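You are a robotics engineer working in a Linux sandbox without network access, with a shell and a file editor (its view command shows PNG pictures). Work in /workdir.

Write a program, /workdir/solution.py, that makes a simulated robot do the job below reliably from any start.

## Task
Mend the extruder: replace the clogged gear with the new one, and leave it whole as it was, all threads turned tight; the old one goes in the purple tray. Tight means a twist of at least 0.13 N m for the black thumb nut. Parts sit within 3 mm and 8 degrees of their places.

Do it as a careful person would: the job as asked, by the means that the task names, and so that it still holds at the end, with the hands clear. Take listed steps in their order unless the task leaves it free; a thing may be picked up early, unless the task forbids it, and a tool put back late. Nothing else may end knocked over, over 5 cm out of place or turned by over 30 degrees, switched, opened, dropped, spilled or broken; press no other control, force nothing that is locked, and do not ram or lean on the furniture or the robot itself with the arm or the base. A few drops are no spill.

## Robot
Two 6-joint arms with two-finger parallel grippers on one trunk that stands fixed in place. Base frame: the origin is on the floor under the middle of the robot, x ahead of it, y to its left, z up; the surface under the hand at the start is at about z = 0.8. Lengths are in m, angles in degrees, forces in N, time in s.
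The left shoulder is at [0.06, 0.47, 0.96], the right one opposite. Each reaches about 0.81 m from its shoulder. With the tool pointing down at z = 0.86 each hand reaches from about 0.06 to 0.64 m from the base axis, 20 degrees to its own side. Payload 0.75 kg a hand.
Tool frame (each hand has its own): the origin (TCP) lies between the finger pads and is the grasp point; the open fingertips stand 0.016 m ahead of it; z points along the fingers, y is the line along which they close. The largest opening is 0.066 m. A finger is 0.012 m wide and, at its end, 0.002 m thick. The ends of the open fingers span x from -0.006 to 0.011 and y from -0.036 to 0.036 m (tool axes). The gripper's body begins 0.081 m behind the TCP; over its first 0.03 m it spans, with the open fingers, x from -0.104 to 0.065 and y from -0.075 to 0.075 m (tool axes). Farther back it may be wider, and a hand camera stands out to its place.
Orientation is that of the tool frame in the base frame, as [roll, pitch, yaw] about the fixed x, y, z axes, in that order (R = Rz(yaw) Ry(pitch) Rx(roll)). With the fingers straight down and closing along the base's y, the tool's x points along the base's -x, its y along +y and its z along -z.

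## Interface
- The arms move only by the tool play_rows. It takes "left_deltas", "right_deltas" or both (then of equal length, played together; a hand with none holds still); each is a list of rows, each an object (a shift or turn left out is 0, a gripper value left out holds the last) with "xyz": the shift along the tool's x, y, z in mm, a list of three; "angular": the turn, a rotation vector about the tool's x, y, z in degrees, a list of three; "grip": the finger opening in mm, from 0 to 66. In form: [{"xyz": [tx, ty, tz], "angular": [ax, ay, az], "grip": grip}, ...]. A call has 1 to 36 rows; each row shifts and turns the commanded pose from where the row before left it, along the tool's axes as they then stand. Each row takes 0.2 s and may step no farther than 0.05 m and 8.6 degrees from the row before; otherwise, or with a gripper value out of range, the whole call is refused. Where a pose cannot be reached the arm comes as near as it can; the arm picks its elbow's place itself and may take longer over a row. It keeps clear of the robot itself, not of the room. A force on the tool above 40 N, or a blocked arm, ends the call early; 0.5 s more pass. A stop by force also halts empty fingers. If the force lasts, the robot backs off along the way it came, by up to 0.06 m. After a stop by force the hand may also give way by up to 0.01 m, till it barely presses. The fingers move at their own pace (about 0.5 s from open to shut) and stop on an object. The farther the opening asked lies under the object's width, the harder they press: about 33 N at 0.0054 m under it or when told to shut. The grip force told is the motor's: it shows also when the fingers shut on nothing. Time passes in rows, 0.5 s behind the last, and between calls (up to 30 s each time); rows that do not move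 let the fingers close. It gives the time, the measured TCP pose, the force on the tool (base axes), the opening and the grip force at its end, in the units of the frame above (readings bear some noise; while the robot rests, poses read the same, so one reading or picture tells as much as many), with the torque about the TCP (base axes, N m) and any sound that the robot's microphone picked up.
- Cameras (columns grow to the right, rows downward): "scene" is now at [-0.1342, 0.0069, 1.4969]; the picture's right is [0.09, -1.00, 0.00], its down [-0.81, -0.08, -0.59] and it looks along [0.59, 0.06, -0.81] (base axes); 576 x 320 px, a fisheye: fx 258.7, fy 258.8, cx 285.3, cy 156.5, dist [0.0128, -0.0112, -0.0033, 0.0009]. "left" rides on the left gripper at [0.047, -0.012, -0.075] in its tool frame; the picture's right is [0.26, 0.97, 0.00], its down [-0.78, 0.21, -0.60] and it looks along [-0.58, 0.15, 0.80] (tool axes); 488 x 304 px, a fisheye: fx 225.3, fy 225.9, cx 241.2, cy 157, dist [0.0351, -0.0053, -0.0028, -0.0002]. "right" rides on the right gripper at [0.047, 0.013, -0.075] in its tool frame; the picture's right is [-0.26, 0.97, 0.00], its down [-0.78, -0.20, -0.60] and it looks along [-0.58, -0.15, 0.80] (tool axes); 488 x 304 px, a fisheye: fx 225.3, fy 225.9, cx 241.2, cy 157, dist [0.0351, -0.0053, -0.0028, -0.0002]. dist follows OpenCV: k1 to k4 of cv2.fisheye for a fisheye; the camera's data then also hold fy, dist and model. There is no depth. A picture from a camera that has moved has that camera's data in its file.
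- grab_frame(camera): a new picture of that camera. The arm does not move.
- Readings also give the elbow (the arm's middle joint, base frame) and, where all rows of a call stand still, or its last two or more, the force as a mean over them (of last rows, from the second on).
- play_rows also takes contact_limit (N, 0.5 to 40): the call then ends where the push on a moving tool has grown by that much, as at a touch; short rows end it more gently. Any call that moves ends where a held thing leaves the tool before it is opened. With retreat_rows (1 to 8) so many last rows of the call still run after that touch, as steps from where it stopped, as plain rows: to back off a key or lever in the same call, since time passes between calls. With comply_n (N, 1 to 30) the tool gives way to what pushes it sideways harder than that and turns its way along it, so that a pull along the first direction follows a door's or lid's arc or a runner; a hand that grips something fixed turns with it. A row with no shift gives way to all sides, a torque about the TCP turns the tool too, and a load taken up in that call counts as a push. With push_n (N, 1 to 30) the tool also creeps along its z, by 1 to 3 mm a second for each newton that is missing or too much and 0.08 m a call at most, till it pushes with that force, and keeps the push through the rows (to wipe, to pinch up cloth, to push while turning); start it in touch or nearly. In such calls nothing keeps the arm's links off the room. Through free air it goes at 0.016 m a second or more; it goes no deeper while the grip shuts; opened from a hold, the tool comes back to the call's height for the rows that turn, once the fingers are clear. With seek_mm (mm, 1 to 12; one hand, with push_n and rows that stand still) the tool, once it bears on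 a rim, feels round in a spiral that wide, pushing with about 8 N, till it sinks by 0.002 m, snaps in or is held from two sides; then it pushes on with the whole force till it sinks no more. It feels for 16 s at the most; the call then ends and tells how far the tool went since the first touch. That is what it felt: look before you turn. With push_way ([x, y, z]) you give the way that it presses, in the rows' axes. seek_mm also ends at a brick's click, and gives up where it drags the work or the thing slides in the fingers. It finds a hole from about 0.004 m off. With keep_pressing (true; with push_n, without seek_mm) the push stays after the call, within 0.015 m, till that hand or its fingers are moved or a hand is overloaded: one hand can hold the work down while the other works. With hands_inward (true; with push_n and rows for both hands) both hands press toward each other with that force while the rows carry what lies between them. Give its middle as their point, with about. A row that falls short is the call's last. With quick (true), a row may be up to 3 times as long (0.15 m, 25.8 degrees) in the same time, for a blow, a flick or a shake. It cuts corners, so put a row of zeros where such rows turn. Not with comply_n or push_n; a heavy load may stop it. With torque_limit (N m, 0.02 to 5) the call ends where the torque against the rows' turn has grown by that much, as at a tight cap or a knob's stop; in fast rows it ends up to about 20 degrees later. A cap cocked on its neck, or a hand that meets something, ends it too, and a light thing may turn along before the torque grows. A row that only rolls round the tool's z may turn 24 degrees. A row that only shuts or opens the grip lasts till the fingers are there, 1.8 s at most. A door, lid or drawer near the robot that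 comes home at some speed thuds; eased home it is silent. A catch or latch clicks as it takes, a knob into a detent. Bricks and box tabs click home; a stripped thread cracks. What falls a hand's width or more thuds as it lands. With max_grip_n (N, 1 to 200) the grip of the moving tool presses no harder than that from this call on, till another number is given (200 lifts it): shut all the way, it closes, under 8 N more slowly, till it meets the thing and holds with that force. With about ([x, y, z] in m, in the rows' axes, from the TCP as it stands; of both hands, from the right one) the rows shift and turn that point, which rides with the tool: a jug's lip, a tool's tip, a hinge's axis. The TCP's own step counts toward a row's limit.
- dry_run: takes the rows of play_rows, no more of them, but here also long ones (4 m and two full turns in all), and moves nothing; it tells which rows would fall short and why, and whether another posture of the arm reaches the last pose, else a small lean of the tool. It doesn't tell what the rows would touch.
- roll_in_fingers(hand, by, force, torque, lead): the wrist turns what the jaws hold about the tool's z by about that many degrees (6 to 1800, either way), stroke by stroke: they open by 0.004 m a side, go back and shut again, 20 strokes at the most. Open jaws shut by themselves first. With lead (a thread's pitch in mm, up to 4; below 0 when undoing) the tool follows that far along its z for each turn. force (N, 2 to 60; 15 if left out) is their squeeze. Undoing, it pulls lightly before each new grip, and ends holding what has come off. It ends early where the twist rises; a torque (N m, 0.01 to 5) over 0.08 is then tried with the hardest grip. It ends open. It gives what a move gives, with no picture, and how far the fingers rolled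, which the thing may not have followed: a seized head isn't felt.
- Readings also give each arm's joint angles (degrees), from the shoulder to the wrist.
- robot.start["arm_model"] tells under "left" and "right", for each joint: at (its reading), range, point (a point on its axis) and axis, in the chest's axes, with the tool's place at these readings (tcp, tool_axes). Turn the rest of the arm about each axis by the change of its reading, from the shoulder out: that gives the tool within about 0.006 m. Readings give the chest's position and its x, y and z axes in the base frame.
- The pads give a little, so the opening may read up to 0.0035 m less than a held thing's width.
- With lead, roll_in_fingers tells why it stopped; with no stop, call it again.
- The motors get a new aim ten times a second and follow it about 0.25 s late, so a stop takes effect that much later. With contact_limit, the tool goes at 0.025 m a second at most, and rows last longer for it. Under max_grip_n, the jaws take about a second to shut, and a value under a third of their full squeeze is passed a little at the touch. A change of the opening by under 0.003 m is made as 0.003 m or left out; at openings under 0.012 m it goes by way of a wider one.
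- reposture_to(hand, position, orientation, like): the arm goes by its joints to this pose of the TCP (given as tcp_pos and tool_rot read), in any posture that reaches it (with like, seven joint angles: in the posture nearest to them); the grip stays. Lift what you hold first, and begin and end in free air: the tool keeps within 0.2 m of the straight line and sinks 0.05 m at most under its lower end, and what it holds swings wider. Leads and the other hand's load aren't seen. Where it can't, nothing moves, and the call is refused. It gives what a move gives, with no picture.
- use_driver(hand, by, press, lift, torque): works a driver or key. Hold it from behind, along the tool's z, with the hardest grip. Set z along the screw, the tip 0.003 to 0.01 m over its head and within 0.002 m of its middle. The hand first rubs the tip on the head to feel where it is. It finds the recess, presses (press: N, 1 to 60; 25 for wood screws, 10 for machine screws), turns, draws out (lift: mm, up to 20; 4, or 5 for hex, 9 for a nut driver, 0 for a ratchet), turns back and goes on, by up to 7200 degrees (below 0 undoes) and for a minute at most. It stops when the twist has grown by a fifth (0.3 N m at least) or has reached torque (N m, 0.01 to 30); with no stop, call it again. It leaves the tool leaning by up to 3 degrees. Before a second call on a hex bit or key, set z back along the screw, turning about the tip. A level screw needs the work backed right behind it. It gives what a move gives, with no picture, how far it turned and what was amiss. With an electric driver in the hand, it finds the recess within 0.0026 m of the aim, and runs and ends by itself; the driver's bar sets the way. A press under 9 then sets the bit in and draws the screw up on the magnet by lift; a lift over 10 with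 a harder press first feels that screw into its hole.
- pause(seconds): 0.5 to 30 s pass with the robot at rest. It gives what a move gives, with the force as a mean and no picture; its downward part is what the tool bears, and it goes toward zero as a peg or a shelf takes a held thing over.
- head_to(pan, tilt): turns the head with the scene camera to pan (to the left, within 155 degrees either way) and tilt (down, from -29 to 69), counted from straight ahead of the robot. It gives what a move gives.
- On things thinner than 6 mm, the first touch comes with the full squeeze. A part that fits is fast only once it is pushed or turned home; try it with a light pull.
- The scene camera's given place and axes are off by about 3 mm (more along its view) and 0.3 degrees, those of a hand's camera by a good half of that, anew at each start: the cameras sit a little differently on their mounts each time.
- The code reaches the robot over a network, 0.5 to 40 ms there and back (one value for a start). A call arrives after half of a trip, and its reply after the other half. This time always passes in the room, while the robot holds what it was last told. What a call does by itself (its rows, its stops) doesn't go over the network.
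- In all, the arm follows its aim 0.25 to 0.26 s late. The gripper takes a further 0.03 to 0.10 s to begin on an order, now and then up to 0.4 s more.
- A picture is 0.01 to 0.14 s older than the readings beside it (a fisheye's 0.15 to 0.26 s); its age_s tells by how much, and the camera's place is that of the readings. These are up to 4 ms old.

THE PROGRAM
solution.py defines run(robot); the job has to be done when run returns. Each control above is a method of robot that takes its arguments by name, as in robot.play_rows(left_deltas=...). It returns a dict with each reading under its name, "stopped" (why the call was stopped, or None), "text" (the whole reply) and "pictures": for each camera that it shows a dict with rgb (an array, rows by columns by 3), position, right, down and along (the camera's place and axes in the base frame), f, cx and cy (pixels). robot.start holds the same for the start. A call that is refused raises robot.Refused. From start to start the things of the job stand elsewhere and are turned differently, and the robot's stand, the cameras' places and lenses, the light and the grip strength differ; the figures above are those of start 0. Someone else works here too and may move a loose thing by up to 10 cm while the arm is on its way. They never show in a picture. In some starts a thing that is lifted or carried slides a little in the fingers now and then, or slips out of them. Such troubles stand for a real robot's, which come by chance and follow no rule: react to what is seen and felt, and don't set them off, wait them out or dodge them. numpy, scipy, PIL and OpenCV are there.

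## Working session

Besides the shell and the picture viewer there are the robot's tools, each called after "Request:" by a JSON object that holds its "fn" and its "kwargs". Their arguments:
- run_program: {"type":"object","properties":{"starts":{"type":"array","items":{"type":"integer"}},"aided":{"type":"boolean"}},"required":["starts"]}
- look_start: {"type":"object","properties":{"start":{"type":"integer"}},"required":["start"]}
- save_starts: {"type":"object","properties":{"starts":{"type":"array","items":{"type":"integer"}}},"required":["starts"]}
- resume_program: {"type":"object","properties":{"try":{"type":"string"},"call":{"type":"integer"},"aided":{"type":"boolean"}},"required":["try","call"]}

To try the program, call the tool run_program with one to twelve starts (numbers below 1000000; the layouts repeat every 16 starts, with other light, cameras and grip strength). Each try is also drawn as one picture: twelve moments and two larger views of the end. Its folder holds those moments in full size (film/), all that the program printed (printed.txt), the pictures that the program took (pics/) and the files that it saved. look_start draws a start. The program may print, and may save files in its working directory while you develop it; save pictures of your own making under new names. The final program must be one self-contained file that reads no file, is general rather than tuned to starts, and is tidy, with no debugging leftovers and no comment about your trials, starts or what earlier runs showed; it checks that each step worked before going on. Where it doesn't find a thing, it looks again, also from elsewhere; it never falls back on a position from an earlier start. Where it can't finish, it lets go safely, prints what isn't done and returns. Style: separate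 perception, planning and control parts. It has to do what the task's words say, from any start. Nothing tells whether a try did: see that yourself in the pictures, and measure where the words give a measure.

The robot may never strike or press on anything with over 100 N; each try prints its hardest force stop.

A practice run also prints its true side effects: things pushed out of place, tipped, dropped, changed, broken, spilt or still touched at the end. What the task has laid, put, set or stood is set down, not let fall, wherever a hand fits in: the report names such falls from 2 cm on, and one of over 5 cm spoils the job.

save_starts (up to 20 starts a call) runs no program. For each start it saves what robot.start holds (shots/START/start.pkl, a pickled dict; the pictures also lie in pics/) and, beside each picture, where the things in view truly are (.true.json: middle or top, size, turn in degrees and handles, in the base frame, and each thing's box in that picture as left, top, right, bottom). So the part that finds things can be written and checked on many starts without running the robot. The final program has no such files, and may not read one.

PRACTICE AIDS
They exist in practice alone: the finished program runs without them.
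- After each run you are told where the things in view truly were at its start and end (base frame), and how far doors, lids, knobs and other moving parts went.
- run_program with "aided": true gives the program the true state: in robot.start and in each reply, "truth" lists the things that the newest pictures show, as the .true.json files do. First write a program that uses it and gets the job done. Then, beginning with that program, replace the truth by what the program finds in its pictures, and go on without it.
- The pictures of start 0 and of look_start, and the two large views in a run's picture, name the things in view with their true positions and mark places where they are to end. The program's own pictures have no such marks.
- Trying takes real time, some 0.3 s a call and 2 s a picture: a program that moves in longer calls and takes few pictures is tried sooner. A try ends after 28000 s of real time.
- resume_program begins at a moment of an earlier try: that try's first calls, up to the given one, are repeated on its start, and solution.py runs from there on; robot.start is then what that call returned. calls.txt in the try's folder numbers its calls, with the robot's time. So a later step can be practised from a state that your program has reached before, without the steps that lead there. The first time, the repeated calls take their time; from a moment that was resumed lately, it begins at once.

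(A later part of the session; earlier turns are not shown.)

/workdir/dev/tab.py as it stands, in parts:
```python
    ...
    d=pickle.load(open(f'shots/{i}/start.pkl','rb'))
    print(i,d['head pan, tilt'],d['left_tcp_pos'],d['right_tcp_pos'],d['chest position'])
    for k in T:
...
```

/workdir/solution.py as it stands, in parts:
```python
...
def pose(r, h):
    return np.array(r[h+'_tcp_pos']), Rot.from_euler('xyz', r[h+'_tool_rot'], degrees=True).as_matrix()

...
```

View /workdir/dev/a.png

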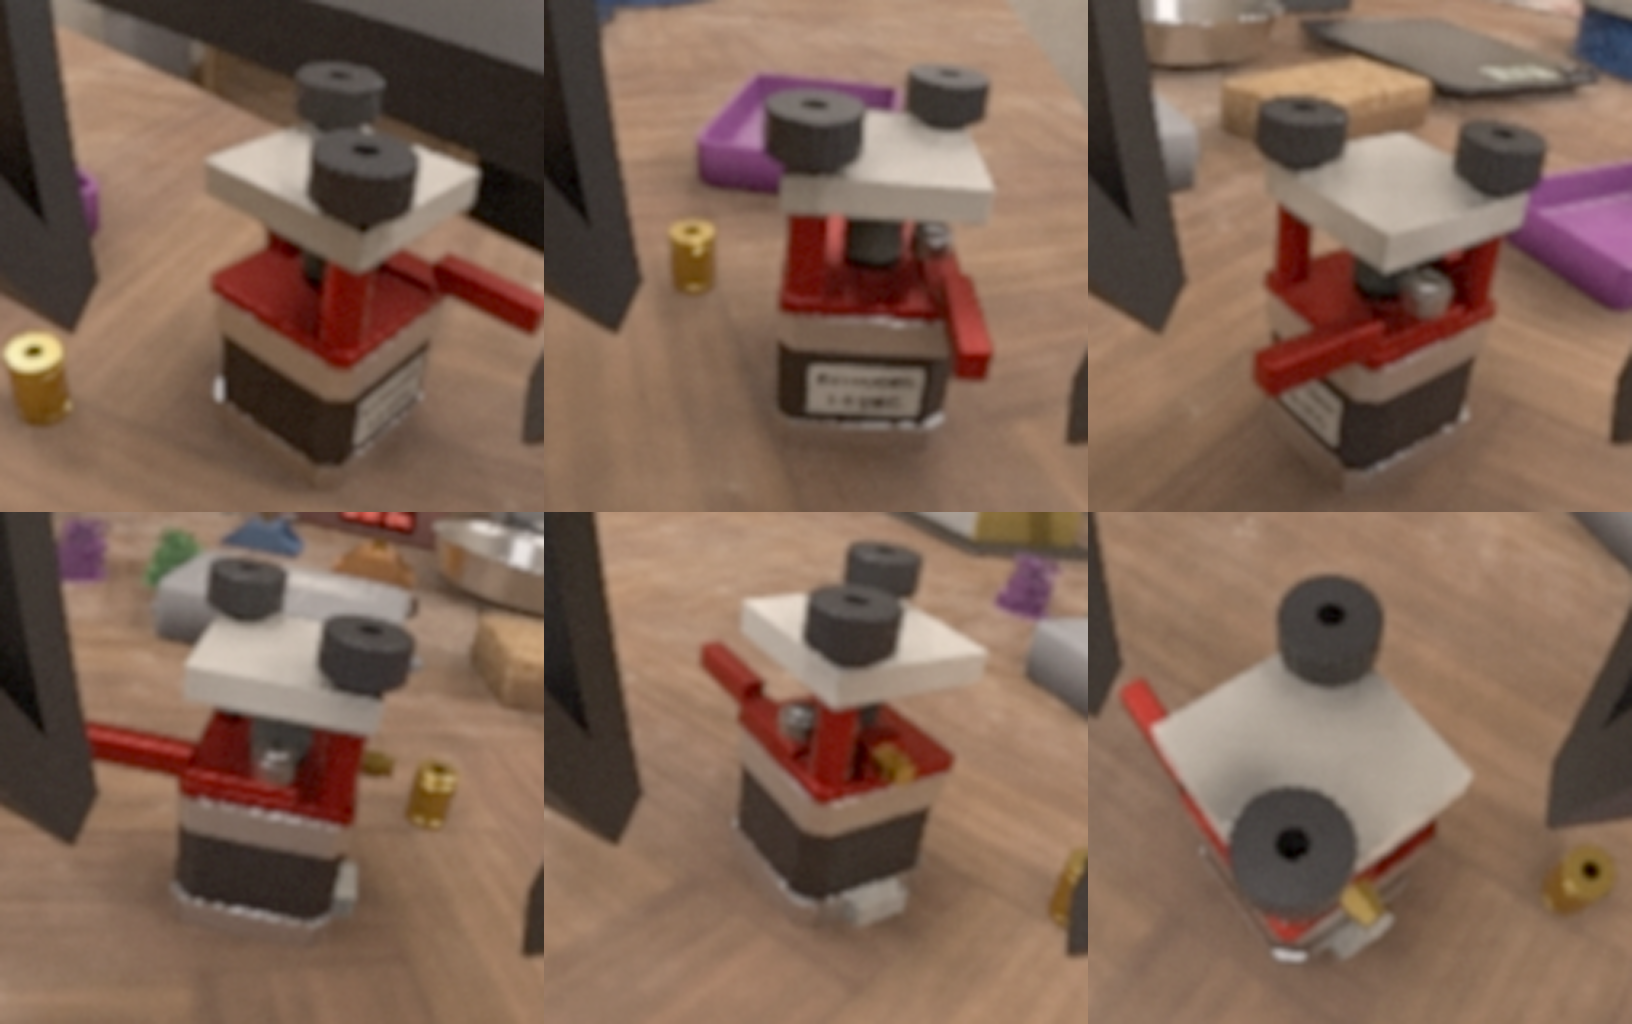

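```bash
cd /workdir; cat > dev/vis.py <<'E'
import numpy as np, cv2
from scipy.spatial.transform import Rotation as Rot

def rv2m(v): return cv2.Rodrigues(np.asarray(v,float))[0]
def m2rv(R): return Rot.from_matrix(R).as_rotvec()
def frame(R=None,p=(0,0,0)):
    T=np.eye(4)
    if R is not None: T[:3,:3]=R
    T[:3,3]=p
    return T
def inv(T): return frame(T[:3,:3].T,-T[:3,:3].T@T[:3,3])
def apply(T,P): return np.asarray(P,float)@T[:3,:3].T+T[:3,3]
def rz(deg): return rv2m([0,0,np.radians(deg)])
def unit(v): return v/np.linalg.norm(v,axis=-1,keepdims=True)

class Picture:
    def __init__(s,d):
        s.rgb=np.asarray(d['rgb']).astype(np.float32)
        u,_,vt=np.linalg.svd(np.array([d['right'],d['down'],d['along']],float).T)
        s.pose=frame(u@vt,d['position'])
        s.f=np.array([d['f'],d['fy']]); s.c=np.array([d['cx'],d['cy']]); s.k=np.array(d['dist'])
        s.h,s.w=s.rgb.shape[:2]
    def bend(s,t):
        q=t*t
        return t*(1+q*(s.k[0]+q*(s.k[1]+q*(s.k[2]+q*s.k[3]))))
    def project(s,P):
        r=np.maximum(np.hypot(P[...,0],P[...,1]),1e-12)
        return P[...,:2]*(s.bend(np.arctan2(r,P[...,2]))/r)[...,None]*s.f+s.c
    def rays(s,uv):
        m=(np.asarray(uv,float)-s.c)/s.f
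        d=np.maximum(np.hypot(m[...,0],m[...,1]),1e-9); t=d.copy()
        for _ in range(6): t=t*d/s.bend(t)
        return np.concatenate([m*(np.sin(t)/d)[...,None],np.cos(t)[...,None]],-1)
    def sample(s,uv,img=None):
        uv=uv.astype(np.float32)
        return cv2.remap(s.rgb if img is None else img,uv[...,0],uv[...,1],cv2.INTER_LINEAR,borderMode=cv2.BORDER_REPLICATE)

class Box:
    def __init__(s,lo,hi,mat,use=True):
        s.lo=np.array(lo)/1000.;s.hi=np.array(hi)/1000.;s.mat=mat;s.use=use
    def hit(s,o,d):
        d=np.where(abs(d)<1e-12,1e-12,d)
        a=(s.lo-o)/d;b=(s.hi-o)/d
        n=np.minimum(a,b);t=n.max(-1)
        return np.where((t<np.maximum(a,b).min(-1))&(t>0),t,np.inf),n.argmax(-1)
    def edges(s,o,step):
        P=[];D=[]
        for a in range(3):
            n=max(1,int((s.hi[a]-s.lo[a])/step)-1)
            for i in (s.lo,s.hi):
                for j in (s.lo,s.hi):
                    p=np.zeros((n,3));p[:,a]=np.linspace(s.lo[a],s.hi[a],n+2)[1:-1]
                    p[:,(a+1)%3]=i[(a+1)%3];p[:,(a+2)%3]=j[(a+2)%3]
                    P.append(p);D.append(np.tile(np.eye(3)[a],(n,1)))
        return np.vstack(P),np.vstack(D)

class Cyl:
    def __init__(s,x,y,dia,z0,z1,mat,use=True):
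        s.c=np.array([x,y])/1000.;s.r=dia/2000.;s.z=(z0/1000.,z1/1000.);s.mat=mat;s.use=use
    def hit(s,o,d):
        e=o[:2]-s.c;A=np.maximum((d[...,:2]**2).sum(-1),1e-12);B=d[...,:2]@e
        q=B*B-A*(e@e-s.r**2);w=np.sqrt(np.maximum(q,0))
        dz=np.where(abs(d[...,2])<1e-12,1e-12,d[...,2])
        a=(s.z[0]-o[2])/dz;b=(s.z[1]-o[2])/dz
        side=(-B-w)/A;cap=np.minimum(a,b);t=np.maximum(side,cap)
        return np.where((q>0)&(t<np.minimum((-B+w)/A,np.maximum(a,b)))&(t>0),t,np.inf),np.where(cap>side,2,0)
    def edges(s,o,step):
        a=np.linspace(0,2*np.pi,max(10,int(2*np.pi*s.r/step)),endpoint=False)
        P=[np.c_[s.c[0]+s.r*np.cos(a),s.c[1]+s.r*np.sin(a),0*a+z] for z in s.z]
        D=[np.c_[-np.sin(a),np.cos(a),0*a]]*2
        e=o[:2]-s.c;L=np.linalg.norm(e)
        if L>1.2*s.r:
            n=max(1,int((s.z[1]-s.z[0])/step)-1);z=np.linspace(*s.z,n+2)[1:-1]
            for sg in (-1,1):
                b=np.arctan2(e[1],e[0])+sg*np.arccos(s.r/L)
                P.append(np.c_[0*z+s.c[0]+s.r*np.cos(b),0*z+s.c[1]+s.r*np.sin(b),z]);D.append(np.tile([0,0,1.],(n,1)))
        return np.vstack(P),np.vstack(D)

def cast(model,o,d):
    h=[m.hit(o,d) for m in model]
    t=np.array([x[0] for x in h]);i=t.argmin(0);tm=t.min(0)
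    f=np.take_along_axis(np.array([x[1] for x in h]),i[None],0)[0]
    return tm,np.where(np.isfinite(tm),i,-1),np.where(np.isfinite(tm),f,0)

def outline(pic,model,T,px=2.5):
    """visible edge samples; T object->camera"""
    Ti=inv(T);o=Ti[:3,3]
    P=[];D=[];I=[]
    for i,m in enumerate(model):
        if m.use:
            c=(m.lo+m.hi)/2 if isinstance(m,Box) else np.r_[m.c,np.mean(m.z)]
            p,d=m.edges(o,px*np.linalg.norm(c-o)/pic.f[0]);P.append(p);D.append(d);I.append(np.full(len(p),i))
    P=np.vstack(P);D=np.vstack(D);I=np.concatenate(I)
    L=np.linalg.norm(P-o,axis=1)
    k=cast(model,o,(P-o)/L[:,None])[0]>L-3e-4
    P,D,I=P[k],D[k],I[k]
    uv=pic.project(apply(T,P));t=unit(pic.project(apply(T,P+1e-5*D))-uv);n=np.c_[-t[:,1],t[:,0]]
    S=[cast(model,o,pic.rays(uv+a*n)@Ti[:3,:3].T) for a in (-2,-.5,.5,2)]
    lab=np.array([s[1]*3+s[2] for s in S])
    k=(lab[0]==lab[1])&(lab[2]==lab[3])&(lab[1]!=lab[2])&(uv>4).all(1)&(uv<[pic.w-5,pic.h-5]).all(1)
    return P[k],uv[k],n[k],I[k],S[1][1][k],S[2][1][k]

def draw(pic,model,T,scale=4,half=90,gamma=0.7,centre=None,extra=None):
    P,uv,n,I,a,b=outline(pic,model,T)
    c=np.round(uv.mean(0) if centre is None else centre).astype(int)
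    M=np.array([[scale,0,scale*(half-c[0])],[0,scale,scale*(half-c[1])]],float)
    im=cv2.warpAffine((255*(pic.rgb[:,:,::-1]/255)**gamma).astype(np.uint8),M,(2*half*scale,2*half*scale),flags=cv2.INTER_CUBIC)
    for p in uv@M[:,:2].T+M[:,2]: cv2.circle(im,tuple(np.round(p*16).astype(int)),16,(0,255,0),-1,cv2.LINE_AA,4)
    if extra is not None:
        for p in extra@M[:,:2].T+M[:,2]: cv2.circle(im,tuple(np.round(p*16).astype(int)),16,(255,0,0),-1,cv2.LINE_AA,4)
    return im
E
cat > dev/t1.py <<'E'
import sys; sys.path.insert(0,'dev')
from vis import *
import pickle
L=pickle.load(open('runs/003_start0/log.pkl','rb'))
model=[Box((-21,-21,65),(21,21,73),'white')]
for s in (-15.5,15.5):
    model+=[Cyl(s,s,20,76,86,'black'),Cyl(s,s,9,73,76,'black',False),Cyl(s,s,5,86,86.01,'hole')]
W=frame(rz(-174),(0.427,0.122,0.8))
def fit(pic,model,T,radii=(20,12,8,5,3,2,2)):
    lum=pic.rgb[...,2]*0.6+pic.rgb[...,1]*0.4
    val={'white':3,'black':1,'hole':0}
    v=np.array([val[m.mat] for m in model]+[2])
    for rad in radii:
        P,uv,n,I,a,b=outline(pic,model,T)
        sg=np.sign(v[b]-v[a]);k=sg!=0
        if rad>4: k&=np.array([model[i].mat!='hole' for i in I])
        P,uv,n,sg=P[k],uv[k],n[k],sg[k]
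        s=np.arange(-rad-1,rad+1.01,0.25)
        pr=pic.sample(uv[:,None]+s[None,:,None]*n[:,None],lum)
        g=(pr[:,8:]-pr[:,:-8])*sg[:,None];s=s[4:-4]
        j=np.clip(g.argmax(1),1,len(s)-2);i=np.arange(len(j))
        d=s[j]+0.25*np.clip(0.5*(g[i,j-1]-g[i,j+1])/np.minimum(g[i,j-1]-2*g[i,j]+g[i,j+1],-1e-6),-1,1)
        w0=np.clip(g[i,j]/15,0,1)
        tg=uv+d[:,None]*n
        c=P.mean(0)
        for it in range(6):
            def res(x):
                return ((pic.project(apply(T,(P-c)@rv2m(x[3:]).T+c+x[:3]))-tg)*n).sum(1)
            r=res(np.zeros(6));J=np.array([(res(e*1e-6)-r)/1e-6 for e in np.eye(6)]).T
            w=w0/(1+(r/(0.15*rad))**2)
            damp=np.diag([1e4]*3+[3e3*(rad>6)+1]*3)
            x=-np.linalg.solve(J.T@(w[:,None]*J)+damp,J.T@(w*r))
            T=T@frame(None,c+x[:3])@frame(rv2m(x[3:]))@frame(None,-c)
    return T,tg,np.median(abs(r)),np.sqrt(np.diag(np.linalg.inv(J.T@(w[:,None]*J))))*0.3
ims=[]
CAM=None
for g in L:
    pic=Picture(g['pictures']['left'])
    T=inv(pic.pose)@W
    T,tg,e,sd=fit(pic,model,T,(25,20,12,12,8,5,3,2,2))
    C=W@inv(T)
    tcp=np.array([0,0,0.])
    Rc=np.array([[0.26,0.97,0],[-0.78,0.21,-0.6],[-0.58,0.15,0.8]]).T
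    t=-Rc.T@np.array([0.047,-0.012,-0.075])
    print((1000*(apply(C,t)-apply(pic.pose,t))).round(1),np.degrees(m2rv(C[:3,:3]@pic.pose[:3,:3].T)).round(2),round(e,2),(sd*[1e3,1e3,1e3,57,57,57]).round(2))
    ims.append(draw(pic,model,T,3,65,extra=tg))
cv2.imwrite('dev/a.png',np.vstack([np.hstack(ims[r*4:r*4+4]) for r in range(1)]+[np.hstack(ims[11:15])]))
E
python3 dev/t1.py
```

```text
[-0.9  0.8  4. ] [-4.99  0.13  0.7 ] 0.26 [0.17 0.04 0.65 0.54 0.43 0.16]
[-2.1 -5.9  4.4] [-1.89 -1.88  1.86] 0.39 [0.07 0.03 0.16 0.18 0.16 0.08]
[-2.  -7.  -0.3] [-1.2  -2.81  3.68] 0.37 [0.05 0.03 0.1  0.16 0.17 0.09]
[-1.4 -6.2 -0.5] [-2.53 -1.79  2.61] 0.35 [0.02 0.04 0.1  0.15 0.16 0.08]
[-2.3 -6.7 -0.2] [-1.5  -2.14  3.22] 0.32 [0.03 0.05 0.14 0.17 0.17 0.06]
[-1.6 -6.7 -0.5] [-2.66 -2.3   3.32] 0.38 [0.04 0.02 0.12 0.17 0.15 0.07]
[-1.1 -6.2 -0.2] [-2.22 -2.04 -0.71] 0.34 [0.02 0.04 0.1  0.16 0.17 0.08]
[-2.8 -6.8 -0.6] [-1.7  -2.47 -0.08] 0.43 [0.07 0.03 0.13 0.17 0.15 0.08]
[-2.7 -5.9 -0.4] [-2.07 -1.54 -0.04] 0.38 [0.06 0.06 0.17 0.14 0.17 0.07]
[-3.  -7.  -0.2] [-2.   -2.35 -0.56] 0.3 [0.02 0.05 0.12 0.15 0.16 0.08]
[-4.4  3.7  1.2] [ 0.05 -2.2  14.39] 0.8 [0.28 0.28 0.18 0.17 0.18 0.2 ]
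[-6.5 10.7 -2.3] [ -6.34 -13.32   7.13] 0.86 [0.06 0.51 0.13 0.27 0.29 0.27]
[ 22.6 -16.4 -12.2] [  2.67 -12.86  -2.99] 1.06 [0.19 0.17 0.08 0.15 0.15 0.42]
[-7.9 -5.8 -1.2] [-3.31 -1.64 -1.28] 0.37 [0.3  0.05 0.11 0.17 0.18 0.2 ]
[-7.1 -7.6 -3.8] [-1.87 -0.97 -0.95] 0.27 [0.18 0.23 0.12 0.16 0.13 0.12]
```

View /workdir/dev/a.png

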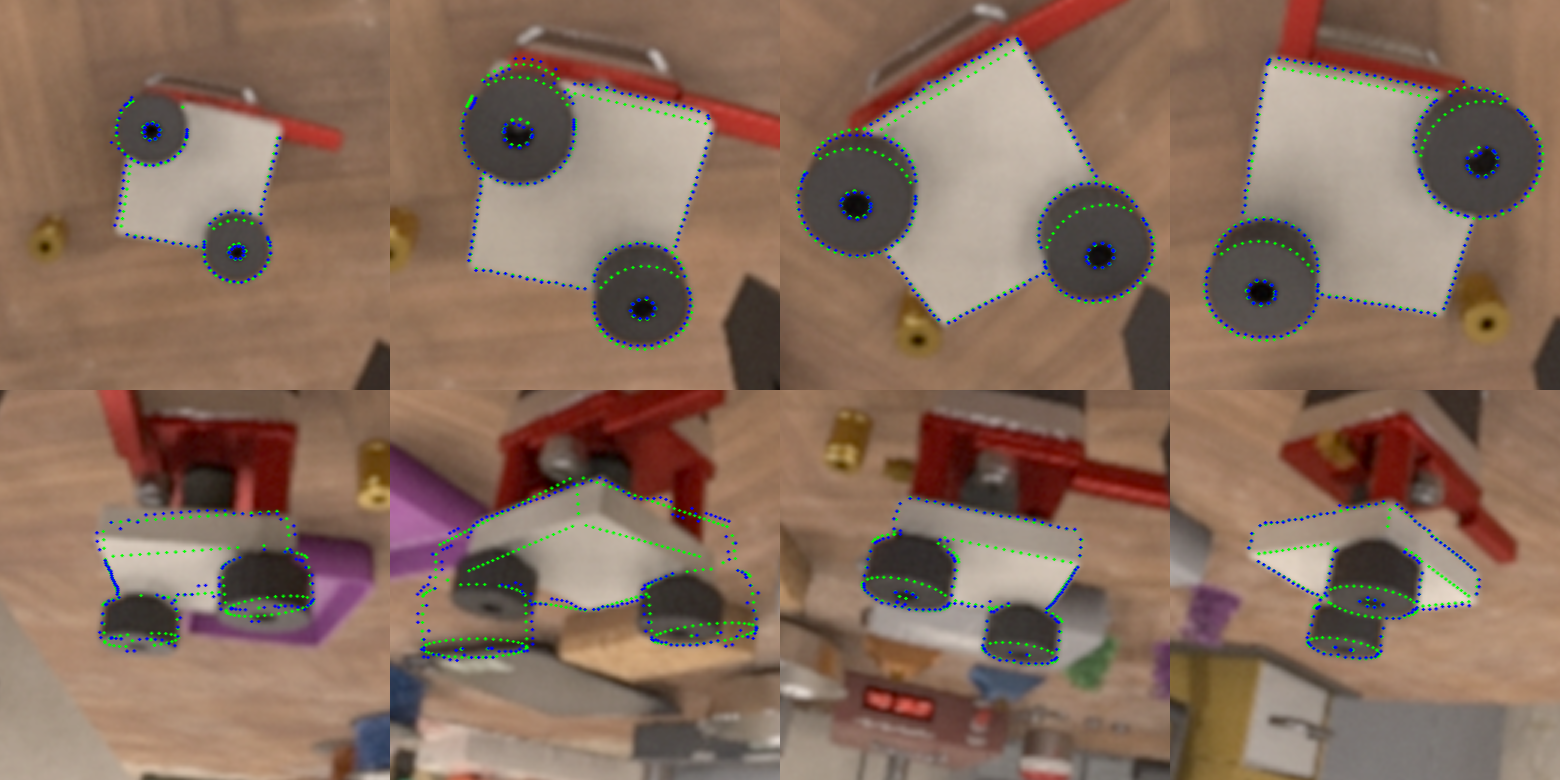

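```bash
cd /workdir; cat > dev/ctl.py <<'E'
import pickle
def down(yaw): return rz(yaw)@np.diag([-1.,1,-1])
def rdpose(r,h): return frame(Rot.from_euler('xyz', r[h+'_tool_rot'], degrees=True).as_matrix(),r[h+'_tcp_pos'])
def rows_to(A,B,step=0.02,ang=6,grip=None,nmin=1):
    rv=m2rv(A[:3,:3].T@B[:3,:3]);dp=B[:3,3]-A[:3,3]
    n=int(max(nmin,np.ceil(np.linalg.norm(dp)/step),np.ceil(np.degrees(np.linalg.norm(rv))/ang)))
    rows=[];R=A[:3,:3]
    for i in range(n):
        row={'xyz':(R.T@dp/n*1000).tolist(),'angular':np.degrees(rv/n).tolist()}
        if grip is not None: row['grip']=grip
        rows.append(row);R=R@rv2m(rv/n)
    return rows
def perr(A,B): return np.r_[(A[:3,3]-B[:3,3])*1000,np.degrees(m2rv(A[:3,:3]@B[:3,:3].T))]
LOG=[]
class Arm:
    def __init__(s,robot,h):
        s.robot=robot;s.h=h;s.r=robot.start;s.cmd=rdpose(s.r,h)
    @property
    def read(s): return rdpose(s.r,s.h)
    def note(s,tag=''):
        r=s.r;h=s.h
        print(tag,h[0],'t',r['clock'],'p',np.round(s.read[:3,3]*1000,1),'err',perr(s.read,s.cmd).round(1),'F',r[h+'_contact_force'],'T',r[h+'_ft_torque'],'w',r[h+'_width'],r[h+'_finger_force'],r['stopped'] or '')
    def go(s,T,tag='',step=0.02,ang=6,grip=None,nmin=1,still=0,**kw):
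        rows=rows_to(s.cmd,T,step,ang,grip,nmin)+[{}]*still
        for i in range(0,len(rows),36):
            s.r=s.robot.play_rows(**{s.h+'_deltas':rows[i:i+36]},**kw)
        s.cmd=T.copy()
        if tag is not None: s.note(tag)
    def shift(s,d,tag='',**kw): s.go(frame(None,np.array(d)/1000.)@s.cmd,tag,**kw)
    def grip(s,w,**kw):
        s.r=s.robot.play_rows(**{s.h+'_deltas':[{'grip':w}]},**kw);s.note('grip')
    def snap(s,tag=''):
        g=s.robot.grab_frame(camera=s.h)
        LOG.append(dict(tag=tag,h=s.h,pic=g['pictures'][s.h],truth=g.get('truth'),r={k:v for k,v in s.r.items() if k not in('pictures','truth')},cmd=s.cmd.copy()))
        pickle.dump(LOG,open('log.pkl','wb'))
        return Picture(g['pictures'][s.h])
def extra(r):
    keys=('clock','left_','right_','chest','head pan')
    return ' | '.join(l for l in r['text'].split('\n') if not l.startswith(keys))
def tprint(r,names=('motor','gear','nut','extruder cover')):
    print('   TRUTH',[(t['name'][-9:],t['centre'],t['yaw'],t['tilt']) for t in r.get('truth',[]) if any(n in t['name'] for n in names)])
def fit(pic,model,T,radii=(25,20,12,12,8,5,3,2,2)):
    lum=pic.rgb[...,2]*0.6+pic.rgb[...,1]*0.4
    val={'white':3,'black':1,'hole':0}
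    v=np.array([val[m.mat] for m in model]+[2])
    for rad in radii:
        P,uv,n,I,a,b=outline(pic,model,T)
        sg=np.sign(v[b]-v[a]);k=sg!=0
        if rad>4: k&=np.array([model[i].mat!='hole' for i in I])
        P,uv,n,sg=P[k],uv[k],n[k],sg[k]
        s=np.arange(-rad-1,rad+1.01,0.25)
        pr=pic.sample(uv[:,None]+s[None,:,None]*n[:,None],lum)
        g=(pr[:,8:]-pr[:,:-8])*sg[:,None];s=s[4:-4]
        j=np.clip(g.argmax(1),1,len(s)-2);i=np.arange(len(j))
        d=s[j]+0.25*np.clip(0.5*(g[i,j-1]-g[i,j+1])/np.minimum(g[i,j-1]-2*g[i,j]+g[i,j+1],-1e-6),-1,1)
        w0=np.clip(g[i,j]/15,0,1)
        tg=uv+d[:,None]*n
        c=P.mean(0)
        for it in range(6):
            def res(x):
                return ((pic.project(apply(T,(P-c)@rv2m(x[3:]).T+c+x[:3]))-tg)*n).sum(1)
            r=res(np.zeros(6));J=np.array([(res(e*1e-6)-r)/1e-6 for e in np.eye(6)]).T
            w=w0/(1+(r/(0.15*rad))**2)
            damp=np.diag([1e4]*3+[3e4*(rad>6)+1]*3)
            x=-np.linalg.solve(J.T@(w[:,None]*J)+damp,J.T@(w*r))
            T=T@frame(None,c+x[:3])@frame(rv2m(x[3:]))@frame(None,-c)
    return T,np.median(abs(r))
def whole(nuts=(-15.5,15.5)):
    model=[Box((-21,-21,65),(21,21,73),'white')]
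    for s in nuts:
        model+=[Cyl(s,s,20,76,86,'black'),Cyl(s,s,9,73,76,'black',False),Cyl(s,s,5,86,86.01,'hole')]
    return model
E
cat > dev/e2.py <<'E'
def run(robot):
    r=robot.start
    T={t['name']:t for t in r['truth']}
    c=np.array(T['extruder cover']['centre']); W=frame(rz(T['extruder cover']['yaw']),(c[0],c[1],0.8))
    L=Arm(robot,'left');R=Arm(robot,'right')
    R.shift([0,-180,60])
    L.go(frame(down(0),(c[0],c[1],1.0)))
    L.go(frame(down(0),(c[0],c[1],0.92)))
    E=np.eye(4)
    def look(tag):
        nonlocal E
        pic=L.snap(tag)
        Tc,e=fit(pic,whole(),inv(E@pic.pose)@W)
        E=W@inv(Tc)@inv(pic.pose)
        print('      true-read',perr(E@L.read,L.read).round(1),round(e,2),L.r['left_joint angles'])
    look('a')
    for k in range(2):
        L.r=robot.pause(seconds=2);L.note('pause')
    look('b')
    for ax in range(3):
        for sg in (1,-1):
            for k in range(6):
                L.shift(np.eye(3)[ax]*sg*1.5,f'ax{ax} {sg}')
            look('c')
    for d in (10,-20,10):
        L.shift([0,0,d],'slow',step=0.002);look('d')
    for d in (40,-40):
        L.shift([0,0,d],'fast');
        L.r=robot.pause(seconds=2);L.note('pause');look('d')
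    for ax in range(3):
        for sg in (1,-1,-1,1):
            L.go(frame(rv2m(np.eye(3)[ax]*sg*np.radians(4))@L.cmd[:3,:3],L.cmd[:3,3]),f'rot{ax} {sg}')
            if sg<0 or 1: look('e')
E
cat dev/vis.py dev/ctl.py dev/e2.py > solution.py
```

```text
(no output)
```

Request:
{"fn": "run_program", "kwargs": {"starts": [0], "aided": true}}

```text
start 0: the program ran to its end; ended at 62 s after 85 calls; force stops 0; side effects: none; picture: runs/004_start0/film.png
truly, at the start (base frame, m): extruder motor middle [0.426, 0.13, 0.839], turned -174.0 degrees; new gear middle [0.485, 0.076, 0.81], turned 22.0 degrees; extruder cover middle [0.427, 0.122, 0.869], turned -174.0 degrees; black thumb nut middle [0.441, 0.139, 0.88], turned -174.0 degrees; black thumb nut middle [0.413, 0.105, 0.88], turned -174.0 degrees; worn tray top [0.463, -0.047, 0.804], turned -92.0 degrees; purple tray middle [0.463, -0.047, 0.811], turned -92.0 degrees; sanding block middle [0.64, 0.0, 0.815], turned -75.0 degrees; grey printed cover middle [0.625, 0.16, 0.815], turned -90.0 degrees
truly, at the end (base frame, m): extruder motor middle [0.426, 0.13, 0.839], turned -174.0 degrees; new gear middle [0.485, 0.076, 0.81], turned 22.0 degrees; extruder cover middle [0.427, 0.122, 0.869], turned -174.0 degrees; black thumb nut middle [0.441, 0.139, 0.88], turned -174.0 degrees; black thumb nut middle [0.413, 0.105, 0.88], turned -174.0 degrees; worn tray top [0.463, -0.047, 0.804], turned -92.0 degrees; purple tray middle [0.463, -0.047, 0.811], turned -92.0 degrees; grey printed cover middle [0.625, 0.16, 0.815], turned -90.0 degrees; sanding block middle [0.64, 0.0, 0.815], turned -75.0 degrees; green misprint middle [0.68, 0.245, 0.817], turned -90.0 degrees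; hex key middle [0.72, 0.14, 0.802], turned -85.0 degrees; purple misprint middle [0.66, 0.3, 0.818], turned -90.0 degrees; brass insert of the orange mount middle [0.79, 0.13, 0.824], slid to 0.0 (shut 0.0, open 0.01); orange printed mount middle [0.79, 0.13, 0.81], turned -90.0 degrees; blue printed mount middle [0.81, 0.22, 0.81], turned -90.0 degrees; steel parts dish middle [0.82, 0.02, 0.821], turned -90.0 degrees
truly, parts that move: brass insert of the orange mount slides from 0 (shut) to 10 (open) mm: 0 at the start, 0 to 0 on the way, 0 at the end; brass insert of the blue mount slides from 0 (shut) to 10 (open) mm: 0 at the start, 0 to 0 on the way, 0 at the end
3 [44.4, 34.2, 0.0, 66.4, -2.5, 82.3, 44.7]
rot0 -1 l t 53.4 p [426.7 120.8 912.4] err [-0.3 -1.2 -7.6  1.1  0.7 -0. ] F [4.3, -4.0, -0.4] T [0.08, 0.02, 0.01] w 0.066 0.1 
      true-read [-4.  -7.6  1.9 -1.1 -2.2  1.5] 0.42 [43.7, 34.1, 0.0, 68.1, -0.3, 79.1, 43.7]
rot0 -1 l t 54.3 p [426.9 120.9 912.8] err [-0.1 -1.1 -7.2  1.   0.5  0.1] F [5.0, -4.2, 0.0] T [0.06, 0.02, 0.05] w 0.066 0.0 
      true-read [-3.5 -6.6 -0.3 -0.4 -1.8  1.4] 0.43 [42.6, 31.9, 0.0, 71.7, 2.7, 74.7, 42.0]
rot0 1 l t 55.1 p [426.8 124.3 919.8] err [-0.2  2.3 -0.2  0.1  0.4  0.1] F [-4.1, 4.5, 0.2] T [-0.03, 0.01, -0.04] w 0.066 0.0 
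      true-read [-1.  -5.5 -1.3 -2.6 -1.8  2.2] 0.39 [43.2, 32.6, 0.0, 69.2, 0.3, 78.6, 43.2]
rot1 1 l t 55.9 p [424.5 121.8 920.2] err [-2.5 -0.2  0.2  0.2 -0.1 -0. ] F [-4.4, 4.3, -1.0] T [0.02, 0.0, 0.04] w 0.066 0.1 
      true-read [-2.5 -6.3 -1.  -1.8 -3.1  1.7] 0.4 [42.7, 34.6, 0.0, 65.7, 2.5, 82.8, 42.3]
rot1 -1 l t 56.7 p [428.5 122.  912.7] err [ 1.5  0.  -7.3  0.4  1.1 -0.2] F [5.0, -4.5, 0.1] T [-0.01, 0.03, -0.05] w 0.066 0.0 
      true-read [-1.7 -5.7 -0.1 -1.3 -1.4  2.2] 0.4 [43.2, 34.0, 0.0, 68.1, 0.6, 79.0, 42.8]
rot1 -1 l t 57.6 p [428.7 121.9 913.2] err [ 1.7 -0.1 -6.8  0.3  0.9 -0.1] F [4.5, -3.4, -0.2] T [0.03, -0.01, -0.03] w 0.066 0.1 
      true-read [-1.6 -5.  -0.5 -1.8 -0.5  2. ] 0.41 [44.3, 31.8, 0.0, 71.9, -2.4, 74.3, 44.8]
rot1 1 l t 58.4 p [424. 122. 920.] err [-3.   0.   0.   0.   0.1  0. ] F [-3.7, 4.1, -1.5] T [-0.01, -0.05, 0.01] w 0.066 0.0 
      true-read [-2.6 -7.5 -1.5 -1.5 -2.7  1.6] 0.38 [43.7, 32.2, 0.0, 69.8, 0.1, 78.1, 43.6]
rot2 1 l t 59.2 p [424.6 122.3 920.2] err [-2.4  0.3  0.2  0.1  0.2 -0.4] F [-4.2, 2.9, -0.9] T [-0.07, -0.04, -0.03] w 0.066 0.0 
      true-read [-3.  -6.  -0.8 -1.8 -2.4  0.7] 0.41 [43.6, 32.4, 0.0, 69.4, 0.2, 78.4, 47.1]
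rot2 -1 l t 60.0 p [424.8 122.1 920.4] err [-2.2  0.1  0.4  0.2  0.3  0.2] F [-4.2, 4.2, -0.6] T [-0.04, -0.02, 0.04] w 0.066 0.1 
      true-read [-2.7 -6.2 -0.9 -1.3 -2.4  2.9] 0.41 [43.6, 32.6, 0.0, 69.1, 0.1, 78.7, 43.7]
rot2 -1 l t 60.8 p [425.1 122.  920.5] err [-1.9  0.   0.5  0.3  0.5  0.1] F [-3.9, 3.5, -0.3] T [-0.08, 0.0, 0.04] w 0.066 0.0 
      true-read [-2.6 -5.8 -0.6 -1.5 -2.3  3.1] 0.44 [43.6, 32.8, 0.0, 68.7, 0.1, 79.1, 39.7]
rot2 1 l t 61.6 p [425.8 120.8 920.5] err [-1.2 -1.2  0.5  0.   0.3 -0.5] F [-1.5, -0.2, 0.3] T [0.04, -0.01, -0.02] w 0.066 0.0 
      true-read [-2.7 -5.8 -0.9 -1.6 -2.1  0.9] 0.44 [43.6, 32.8, 0.0, 68.7, 0.2, 78.8, 43.0]
```

```bash
cd /workdir; cut -c1-150 runs/004_start0/printed.txt | sed 's/ w 0.066.*//; s/  */ /g; s/ T \[.*//' 
```

```text
 r t 2.5 p [ 348. -228.1 1084.7] err [-0.3 3. -0.8 0.2 0.1 -0.1] F [2.5, 2.7, 1.9]
 l t 5.1 p [424. 120.8 999.8] err [-3. -1.2 -0.2 0.6 0.6 -0. ] F [-4.5, 3.4, -0.8]
 l t 6.4 p [426.9 120.1 925.9] err [-0.1 -1.9 5.9 -0.4 -0.3 -0.1] F [0.7, -1.0, 1.4]
 true-read [-2.9 -5.8 6.8 -1.6 -2.5 1.8] 0.36 [43.6, 32.3, 0.0, 68.5, 0.1, 78.8, 43.5]
pause l t 8.9 p [426.7 120.4 924.6] err [-0.3 -1.6 4.6 -0.4 -0.3 -0. ] F [1.0, -0.5, 1.8]
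pause l t 11.4 p [426.7 120.5 923.9] err [-0.3 -1.5 3.9 -0.3 -0.2 -0. ] F [0.2, -0.9, 0.8]
 true-read [-2.3 -6.1 -0.7 -1.7 -2. 1.9] 0.4 [43.6, 32.4, 0.0, 68.8, 0.1, 78.6, 43.5]
ax0 1 l t 12.3 p [426.4 120.5 921.8] err [-2.1 -1.5 1.8 -0.1 0. -0. ] F [-3.0, 3.5, 0.3]
ax0 1 l t 13.0 p [426.5 121.4 919.8] err [-3.5 -0.6 -0.2 0.1 0.2 -0. ] F [-4.4, 3.3, -0.8]
ax0 1 l t 13.7 p [427.5 121.1 919.8] err [-4. -0.9 -0.2 0.1 0.3 -0.1] F [-4.2, 3.1, -1.7]
ax0 1 l t 14.4 p [429.6 121.2 921.1] err [-3.4 -0.8 1.1 0.1 0.2 -0.1] F [-5.0, 4.0, -1.4]
ax0 1 l t 15.1 p [430.8 121.2 920.4] err [-3.7 -0.8 0.4 0.1 0.2 -0.1] F [-4.6, 4.1, -0.3]
ax0 1 l t 15.8 p [433.1 121.4 920.1] err [-2.9 -0.6 0.1 0.1 0.3 -0.1] F [-3.6, 3.5, 0.0]
 true-read [-3.2 -6.6 -1. -1.4 -2.4 1.7] 0.4 [43.0, 33.9, 0.0, 66.8, 0.1, 79.6, 42.8]
ax0 -1 l t 16.6 p [433.3 121.4 920.2] err [-1.2 -0.6 0.2 0.1 0.3 -0.1] F [-3.6, 3.0, -1.3]
ax0 -1 l t 17.4 p [433.4 121.4 920.2] err [ 0.4 -0.6 0.2 0.1 0.2 -0.1] F [-0.1, 0.6, 0.8]
ax0 -1 l t 18.1 p [433.6 121.2 920.1] err [ 2.1 -0.8 0.1 0. 0.2 -0.1] F [0.1, -1.5, 0.3]
ax0 -1 l t 18.8 p [433.3 121.8 918.4] err [ 3.3 -0.2 -1.6 0.1 0.2 -0.1] F [2.9, -1.7, 0.2]
ax0 -1 l t 19.5 p [431.6 123.2 915.6] err [ 3.1 1.2 -4.4 0.3 0.5 -0. ] F [5.0, -3.5, 1.0]
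ax0 -1 l t 20.2 p [430. 122.5 914. ] err [ 3. 0.5 -6. 0.4 0.6 -0. ] F [3.7, -3.5, -0.4]
 true-read [-1.5 -5.5 0.4 -1.6 -2.4 1.9] 0.4 [43.1, 33.9, 0.0, 68.1, 0.1, 78.7, 43.0]
ax1 1 l t 21.0 p [429. 123.5 911.8] err [ 2. 0. -8.2 0.6 0.7 -0.1] F [5.2, -4.4, 0.1]
ax1 1 l t 21.8 p [428.2 124.1 912.3] err [ 1.2 -0.9 -7.7 0.5 0.7 -0.1] F [4.7, -4.5, -0.5]
ax1 1 l t 22.5 p [427.4 125. 912. ] err [ 0.4 -1.5 -8. 0.5 0.7 -0.1] F [4.2, -4.3, -0.3]
ax1 1 l t 23.2 p [426.4 126.1 911.8] err [-0.6 -1.9 -8.2 0.5 0.7 -0.1] F [4.0, -5.1, -0.2]
ax1 1 l t 23.9 p [426. 126.5 912.1] err [-1. -3. -7.9 0.5 0.7 -0.1] F [4.2, -4.5, -0.5]
ax1 1 l t 24.6 p [426.6 128.1 911.3] err [-0.4 -2.9 -8.7 0.6 0.8 -0.1] F [4.8, -4.7, -0.7]
 true-read [-2.7 -6.4 -0.4 -1.6 -2. 1.7] 0.45 [42.9, 32.8, 0.0, 70.5, 0.1, 77.7, 42.7]
ax1 -1 l t 25.6 p [426.1 129.2 911.9] err [-0.9 -0.3 -8.1 0.6 0.8 -0.1] F [0.8, -0.8, -0.5]
ax1 -1 l t 26.3 p [425.7 129.5 912.1] err [-1.3 1.5 -7.9 0.7 0.9 -0.1] F [-1.5, 2.2, -1.8]
ax1 -1 l t 27.0 p [426.1 129.1 912.9] err [-0.9 2.6 -7.1 0.7 0.9 -0.1] F [-2.6, 2.1, -0.9]
ax1 -1 l t 27.7 p [426.8 128. 915.1] err [-0.2 3. -4.9 0.5 0.7 -0.1] F [-1.4, 1.4, -0.6]
ax1 -1 l t 28.4 p [427.3 126. 917.5] err [ 0.3 2.5 -2.5 0.3 0.5 -0. ] F [-3.1, 3.3, -1.2]
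ax1 -1 l t 29.1 p [426.8 124.7 918.1] err [-0.2 2.7 -1.9 0.2 0.4 -0. ] F [-3.5, 4.5, -0.9]
 true-read [-2. -5.2 -1.1 -1.2 -2.1 1.7] 0.4 [43.2, 32.6, 0.0, 69.4, 0.2, 78.4, 43.1]
ax2 1 l t 29.9 p [427.1 124.4 919.8] err [ 0.1 2.4 -1.7 0.2 0.4 -0. ] F [-3.6, 3.3, -1.2]
ax2 1 l t 30.6 p [426.7 124.7 919.9] err [-0.3 2.7 -3.1 0.3 0.5 -0. ] F [-2.5, 2.6, 0.4]
ax2 1 l t 31.4 p [426.9 124.6 921.8] err [-0.1 2.6 -2.7 0.4 0.6 -0. ] F [-2.0, 3.2, -0.3]
ax2 1 l t 32.1 p [426.9 124.6 921.9] err [-0.1 2.6 -4.1 0.4 0.6 -0. ] F [-2.7, 2.0, -1.2]
ax2 1 l t 32.8 p [426.5 124.9 922.1] err [-0.5 2.9 -5.4 0.5 0.7 -0. ] F [-2.1, 2.7, -0.7]
ax2 1 l t 33.5 p [425.8 125.2 922.3] err [-1.2 3.2 -6.7 0.6 0.8 -0. ] F [-2.0, 1.6, -1.7]
 true-read [-2.7 -7.1 -1. -0.9 -2.8 1.7] 0.42 [43.2, 32.7, 0.0, 68.6, 0.2, 79.8, 43.2]
ax2 -1 l t 34.3 p [426.1 124.8 923.1] err [-0.9 2.8 -4.4 0.5 0.7 -0. ] F [-0.5, 1.6, -1.1]
ax2 -1 l t 35.0 p [426.5 124.3 923.2] err [-0.5 2.3 -2.8 0.4 0.6 -0. ] F [-1.9, 2.1, -0.2]
ax2 -1 l t 35.8 p [427.1 124. 923.3] err [ 0.1 2. -1.2 0.3 0.5 -0. ] F [-1.1, 1.3, 0.1]
ax2 -1 l t 36.5 p [427.7 123. 923.2] err [ 0.7 1. 0.2 0.1 0.3 -0. ] F [0.3, 0.2, 0.3]
ax2 -1 l t 37.2 p [428.5 122.5 923. ] err [ 1.5 0.5 1.5 -0.1 -0. 0. ] F [0.1, -0.6, 0.9]
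ax2 -1 l t 37.9 p [428.9 122. 922.9] err [ 1.9 0. 2.9 -0.3 -0.1 -0. ] F [1.0, -0.8, 1.3]
 true-read [-2.9 -6.3 -0.9 -1.2 -2.7 1.7] 0.36 [43.3, 32.7, 0.0, 68.4, 0.2, 78.7, 43.2]
slow l t 39.8 p [426.8 123.8 925.3] err [-0.2 1.8 -4.7 0.4 0.6 -0. ] F [-2.1, 2.8, -1.1]
 true-read [-2.1 -6. -0.7 -1.7 -1.7 1.7] 0.38 [43.3, 32.7, 0.0, 68.0, 0.2, 80.1, 43.2]
slow l t 42.5 p [429.1 121.2 916. ] err [ 2.1 -0.8 6. -0.5 -0.3 -0. ] F [1.6, -0.4, 1.1]
 true-read [-2.2 -5.8 0.1 -1.9 -2.1 1.9] 0.42 [43.3, 32.9, 0.0, 69.4, 0.2, 77.2, 43.2]
slow l t 44.4 p [426.5 123.9 916.4] err [-0.5 1.9 -3.6 0.3 0.6 -0. ] F [-2.8, 3.1, -1.0]
 true-read [-2.7 -6.2 -0.9 -1.5 -2.2 1.8] 0.36 [43.3, 32.9, 0.0, 69.2, 0.2, 78.5, 43.2]
fast l t 45.6 p [426.4 124.4 947.2] err [ -0.6 2.4 -12.8 1.1 1.3 -0. ] F [0.7, 0.4, -2.3]
pause l t 48.1 p [426.8 123.9 948.4] err [ -0.2 1.9 -11.6 1. 1.2 -0. ] F [0.0, -0.2, -2.5]
 true-read [-3. -6.2 -1.5 -1.7 -2.6 1.8] 0.31 [43.3, 32.5, 0.0, 63.8, 0.2, 85.3, 43.2]
fast l t 49.3 p [427.9 122. 924.3] err [ 0.9 0. 4.3 -0.3 -0.1 -0. ] F [1.2, -0.9, 0.7]
pause l t 51.8 p [427.8 122.2 923.4] err [ 0.8 0.2 3.4 -0.3 -0.1 -0.1] F [1.1, -0.9, 0.5]
 true-read [-2.3 -6. -0.5 -1.9 -2. 1.7] 0.38 [43.3, 32.4, 0.0, 68.8, 0.2, 78.6, 43.2]
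rot0 1 l t 52.6 p [425.5 124.6 920.4] err [-1.5 2.6 0.4 -0.2 0.3 0. ] F [-3.6, 5.1, -0.3]
 true-read [-1.2 -4.6 -1.2 -3. -2.4 2. ] 0.43 [44.4, 34.2, 0.0, 66.4, -2.5, 82.3, 44.7]
rot0 -1 l t 53.4 p [426.7 120.8 912.4] err [-0.3 -1.2 -7.6 1.1 0.7 -0. ] F [4.3, -4.0, -0.4]
 true-read [-4. -7.6 1.9 -1.1 -2.2 1.5] 0.42 [43.7, 34.1, 0.0, 68.1, -0.3, 79.1, 43.7]
rot0 -1 l t 54.3 p [426.9 120.9 912.8] err [-0.1 -1.1 -7.2 1. 0.5 0.1] F [5.0, -4.2, 0.0]
 true-read [-3.5 -6.6 -0.3 -0.4 -1.8 1.4] 0.43 [42.6, 31.9, 0.0, 71.7, 2.7, 74.7, 42.0]
rot0 1 l t 55.1 p [426.8 124.3 919.8] err [-0.2 2.3 -0.2 0.1 0.4 0.1] F [-4.1, 4.5, 0.2]
 true-read [-1. -5.5 -1.3 -2.6 -1.8 2.2] 0.39 [43.2, 32.6, 0.0, 69.2, 0.3, 78.6, 43.2]
rot1 1 l t 55.9 p [424.5 121.8 920.2] err [-2.5 -0.2 0.2 0.2 -0.1 -0. ] F [-4.4, 4.3, -1.0]
 true-read [-2.5 -6.3 -1. -1.8 -3.1 1.7] 0.4 [42.7, 34.6, 0.0, 65.7, 2.5, 82.8, 42.3]
rot1 -1 l t 56.7 p [428.5 122. 912.7] err [ 1.5 0. -7.3 0.4 1.1 -0.2] F [5.0, -4.5, 0.1]
 true-read [-1.7 -5.7 -0.1 -1.3 -1.4 2.2] 0.4 [43.2, 34.0, 0.0, 68.1, 0.6, 79.0, 42.8]
rot1 -1 l t 57.6 p [428.7 121.9 913.2] err [ 1.7 -0.1 -6.8 0.3 0.9 -0.1] F [4.5, -3.4, -0.2]
 true-read [-1.6 -5. -0.5 -1.8 -0.5 2. ] 0.41 [44.3, 31.8, 0.0, 71.9, -2.4, 74.3, 44.8]
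rot1 1 l t 58.4 p [424. 122. 920.] err [-3. 0. 0. 0. 0.1 0. ] F [-3.7, 4.1, -1.5]
 true-read [-2.6 -7.5 -1.5 -1.5 -2.7 1.6] 0.38 [43.7, 32.2, 0.0, 69.8, 0.1, 78.1, 43.6]
rot2 1 l t 59.2 p [424.6 122.3 920.2] err [-2.4 0.3 0.2 0.1 0.2 -0.4] F [-4.2, 2.9, -0.9]
 true-read [-3. -6. -0.8 -1.8 -2.4 0.7] 0.41 [43.6, 32.4, 0.0, 69.4, 0.2, 78.4, 47.1]
rot2 -1 l t 60.0 p [424.8 122.1 920.4] err [-2.2 0.1 0.4 0.2 0.3 0.2] F [-4.2, 4.2, -0.6]
 true-read [-2.7 -6.2 -0.9 -1.3 -2.4 2.9] 0.41 [43.6, 32.6, 0.0, 69.1, 0.1, 78.7, 43.7]
rot2 -1 l t 60.8 p [425.1 122. 920.5] err [-1.9 0. 0.5 0.3 0.5 0.1] F [-3.9, 3.5, -0.3]
 true-read [-2.6 -5.8 -0.6 -1.5 -2.3 3.1] 0.44 [43.6, 32.8, 0.0, 68.7, 0.1, 79.1, 39.7]
rot2 1 l t 61.6 p [425.8 120.8 920.5] err [-1.2 -1.2 0.5 0. 0.3 -0.5] F [-1.5, -0.2, 0.3]
 true-read [-2.7 -5.8 -0.9 -1.6 -2.1 0.9] 0.44 [43.6, 32.8, 0.0, 68.7, 0.2, 78.8, 43.0]
```

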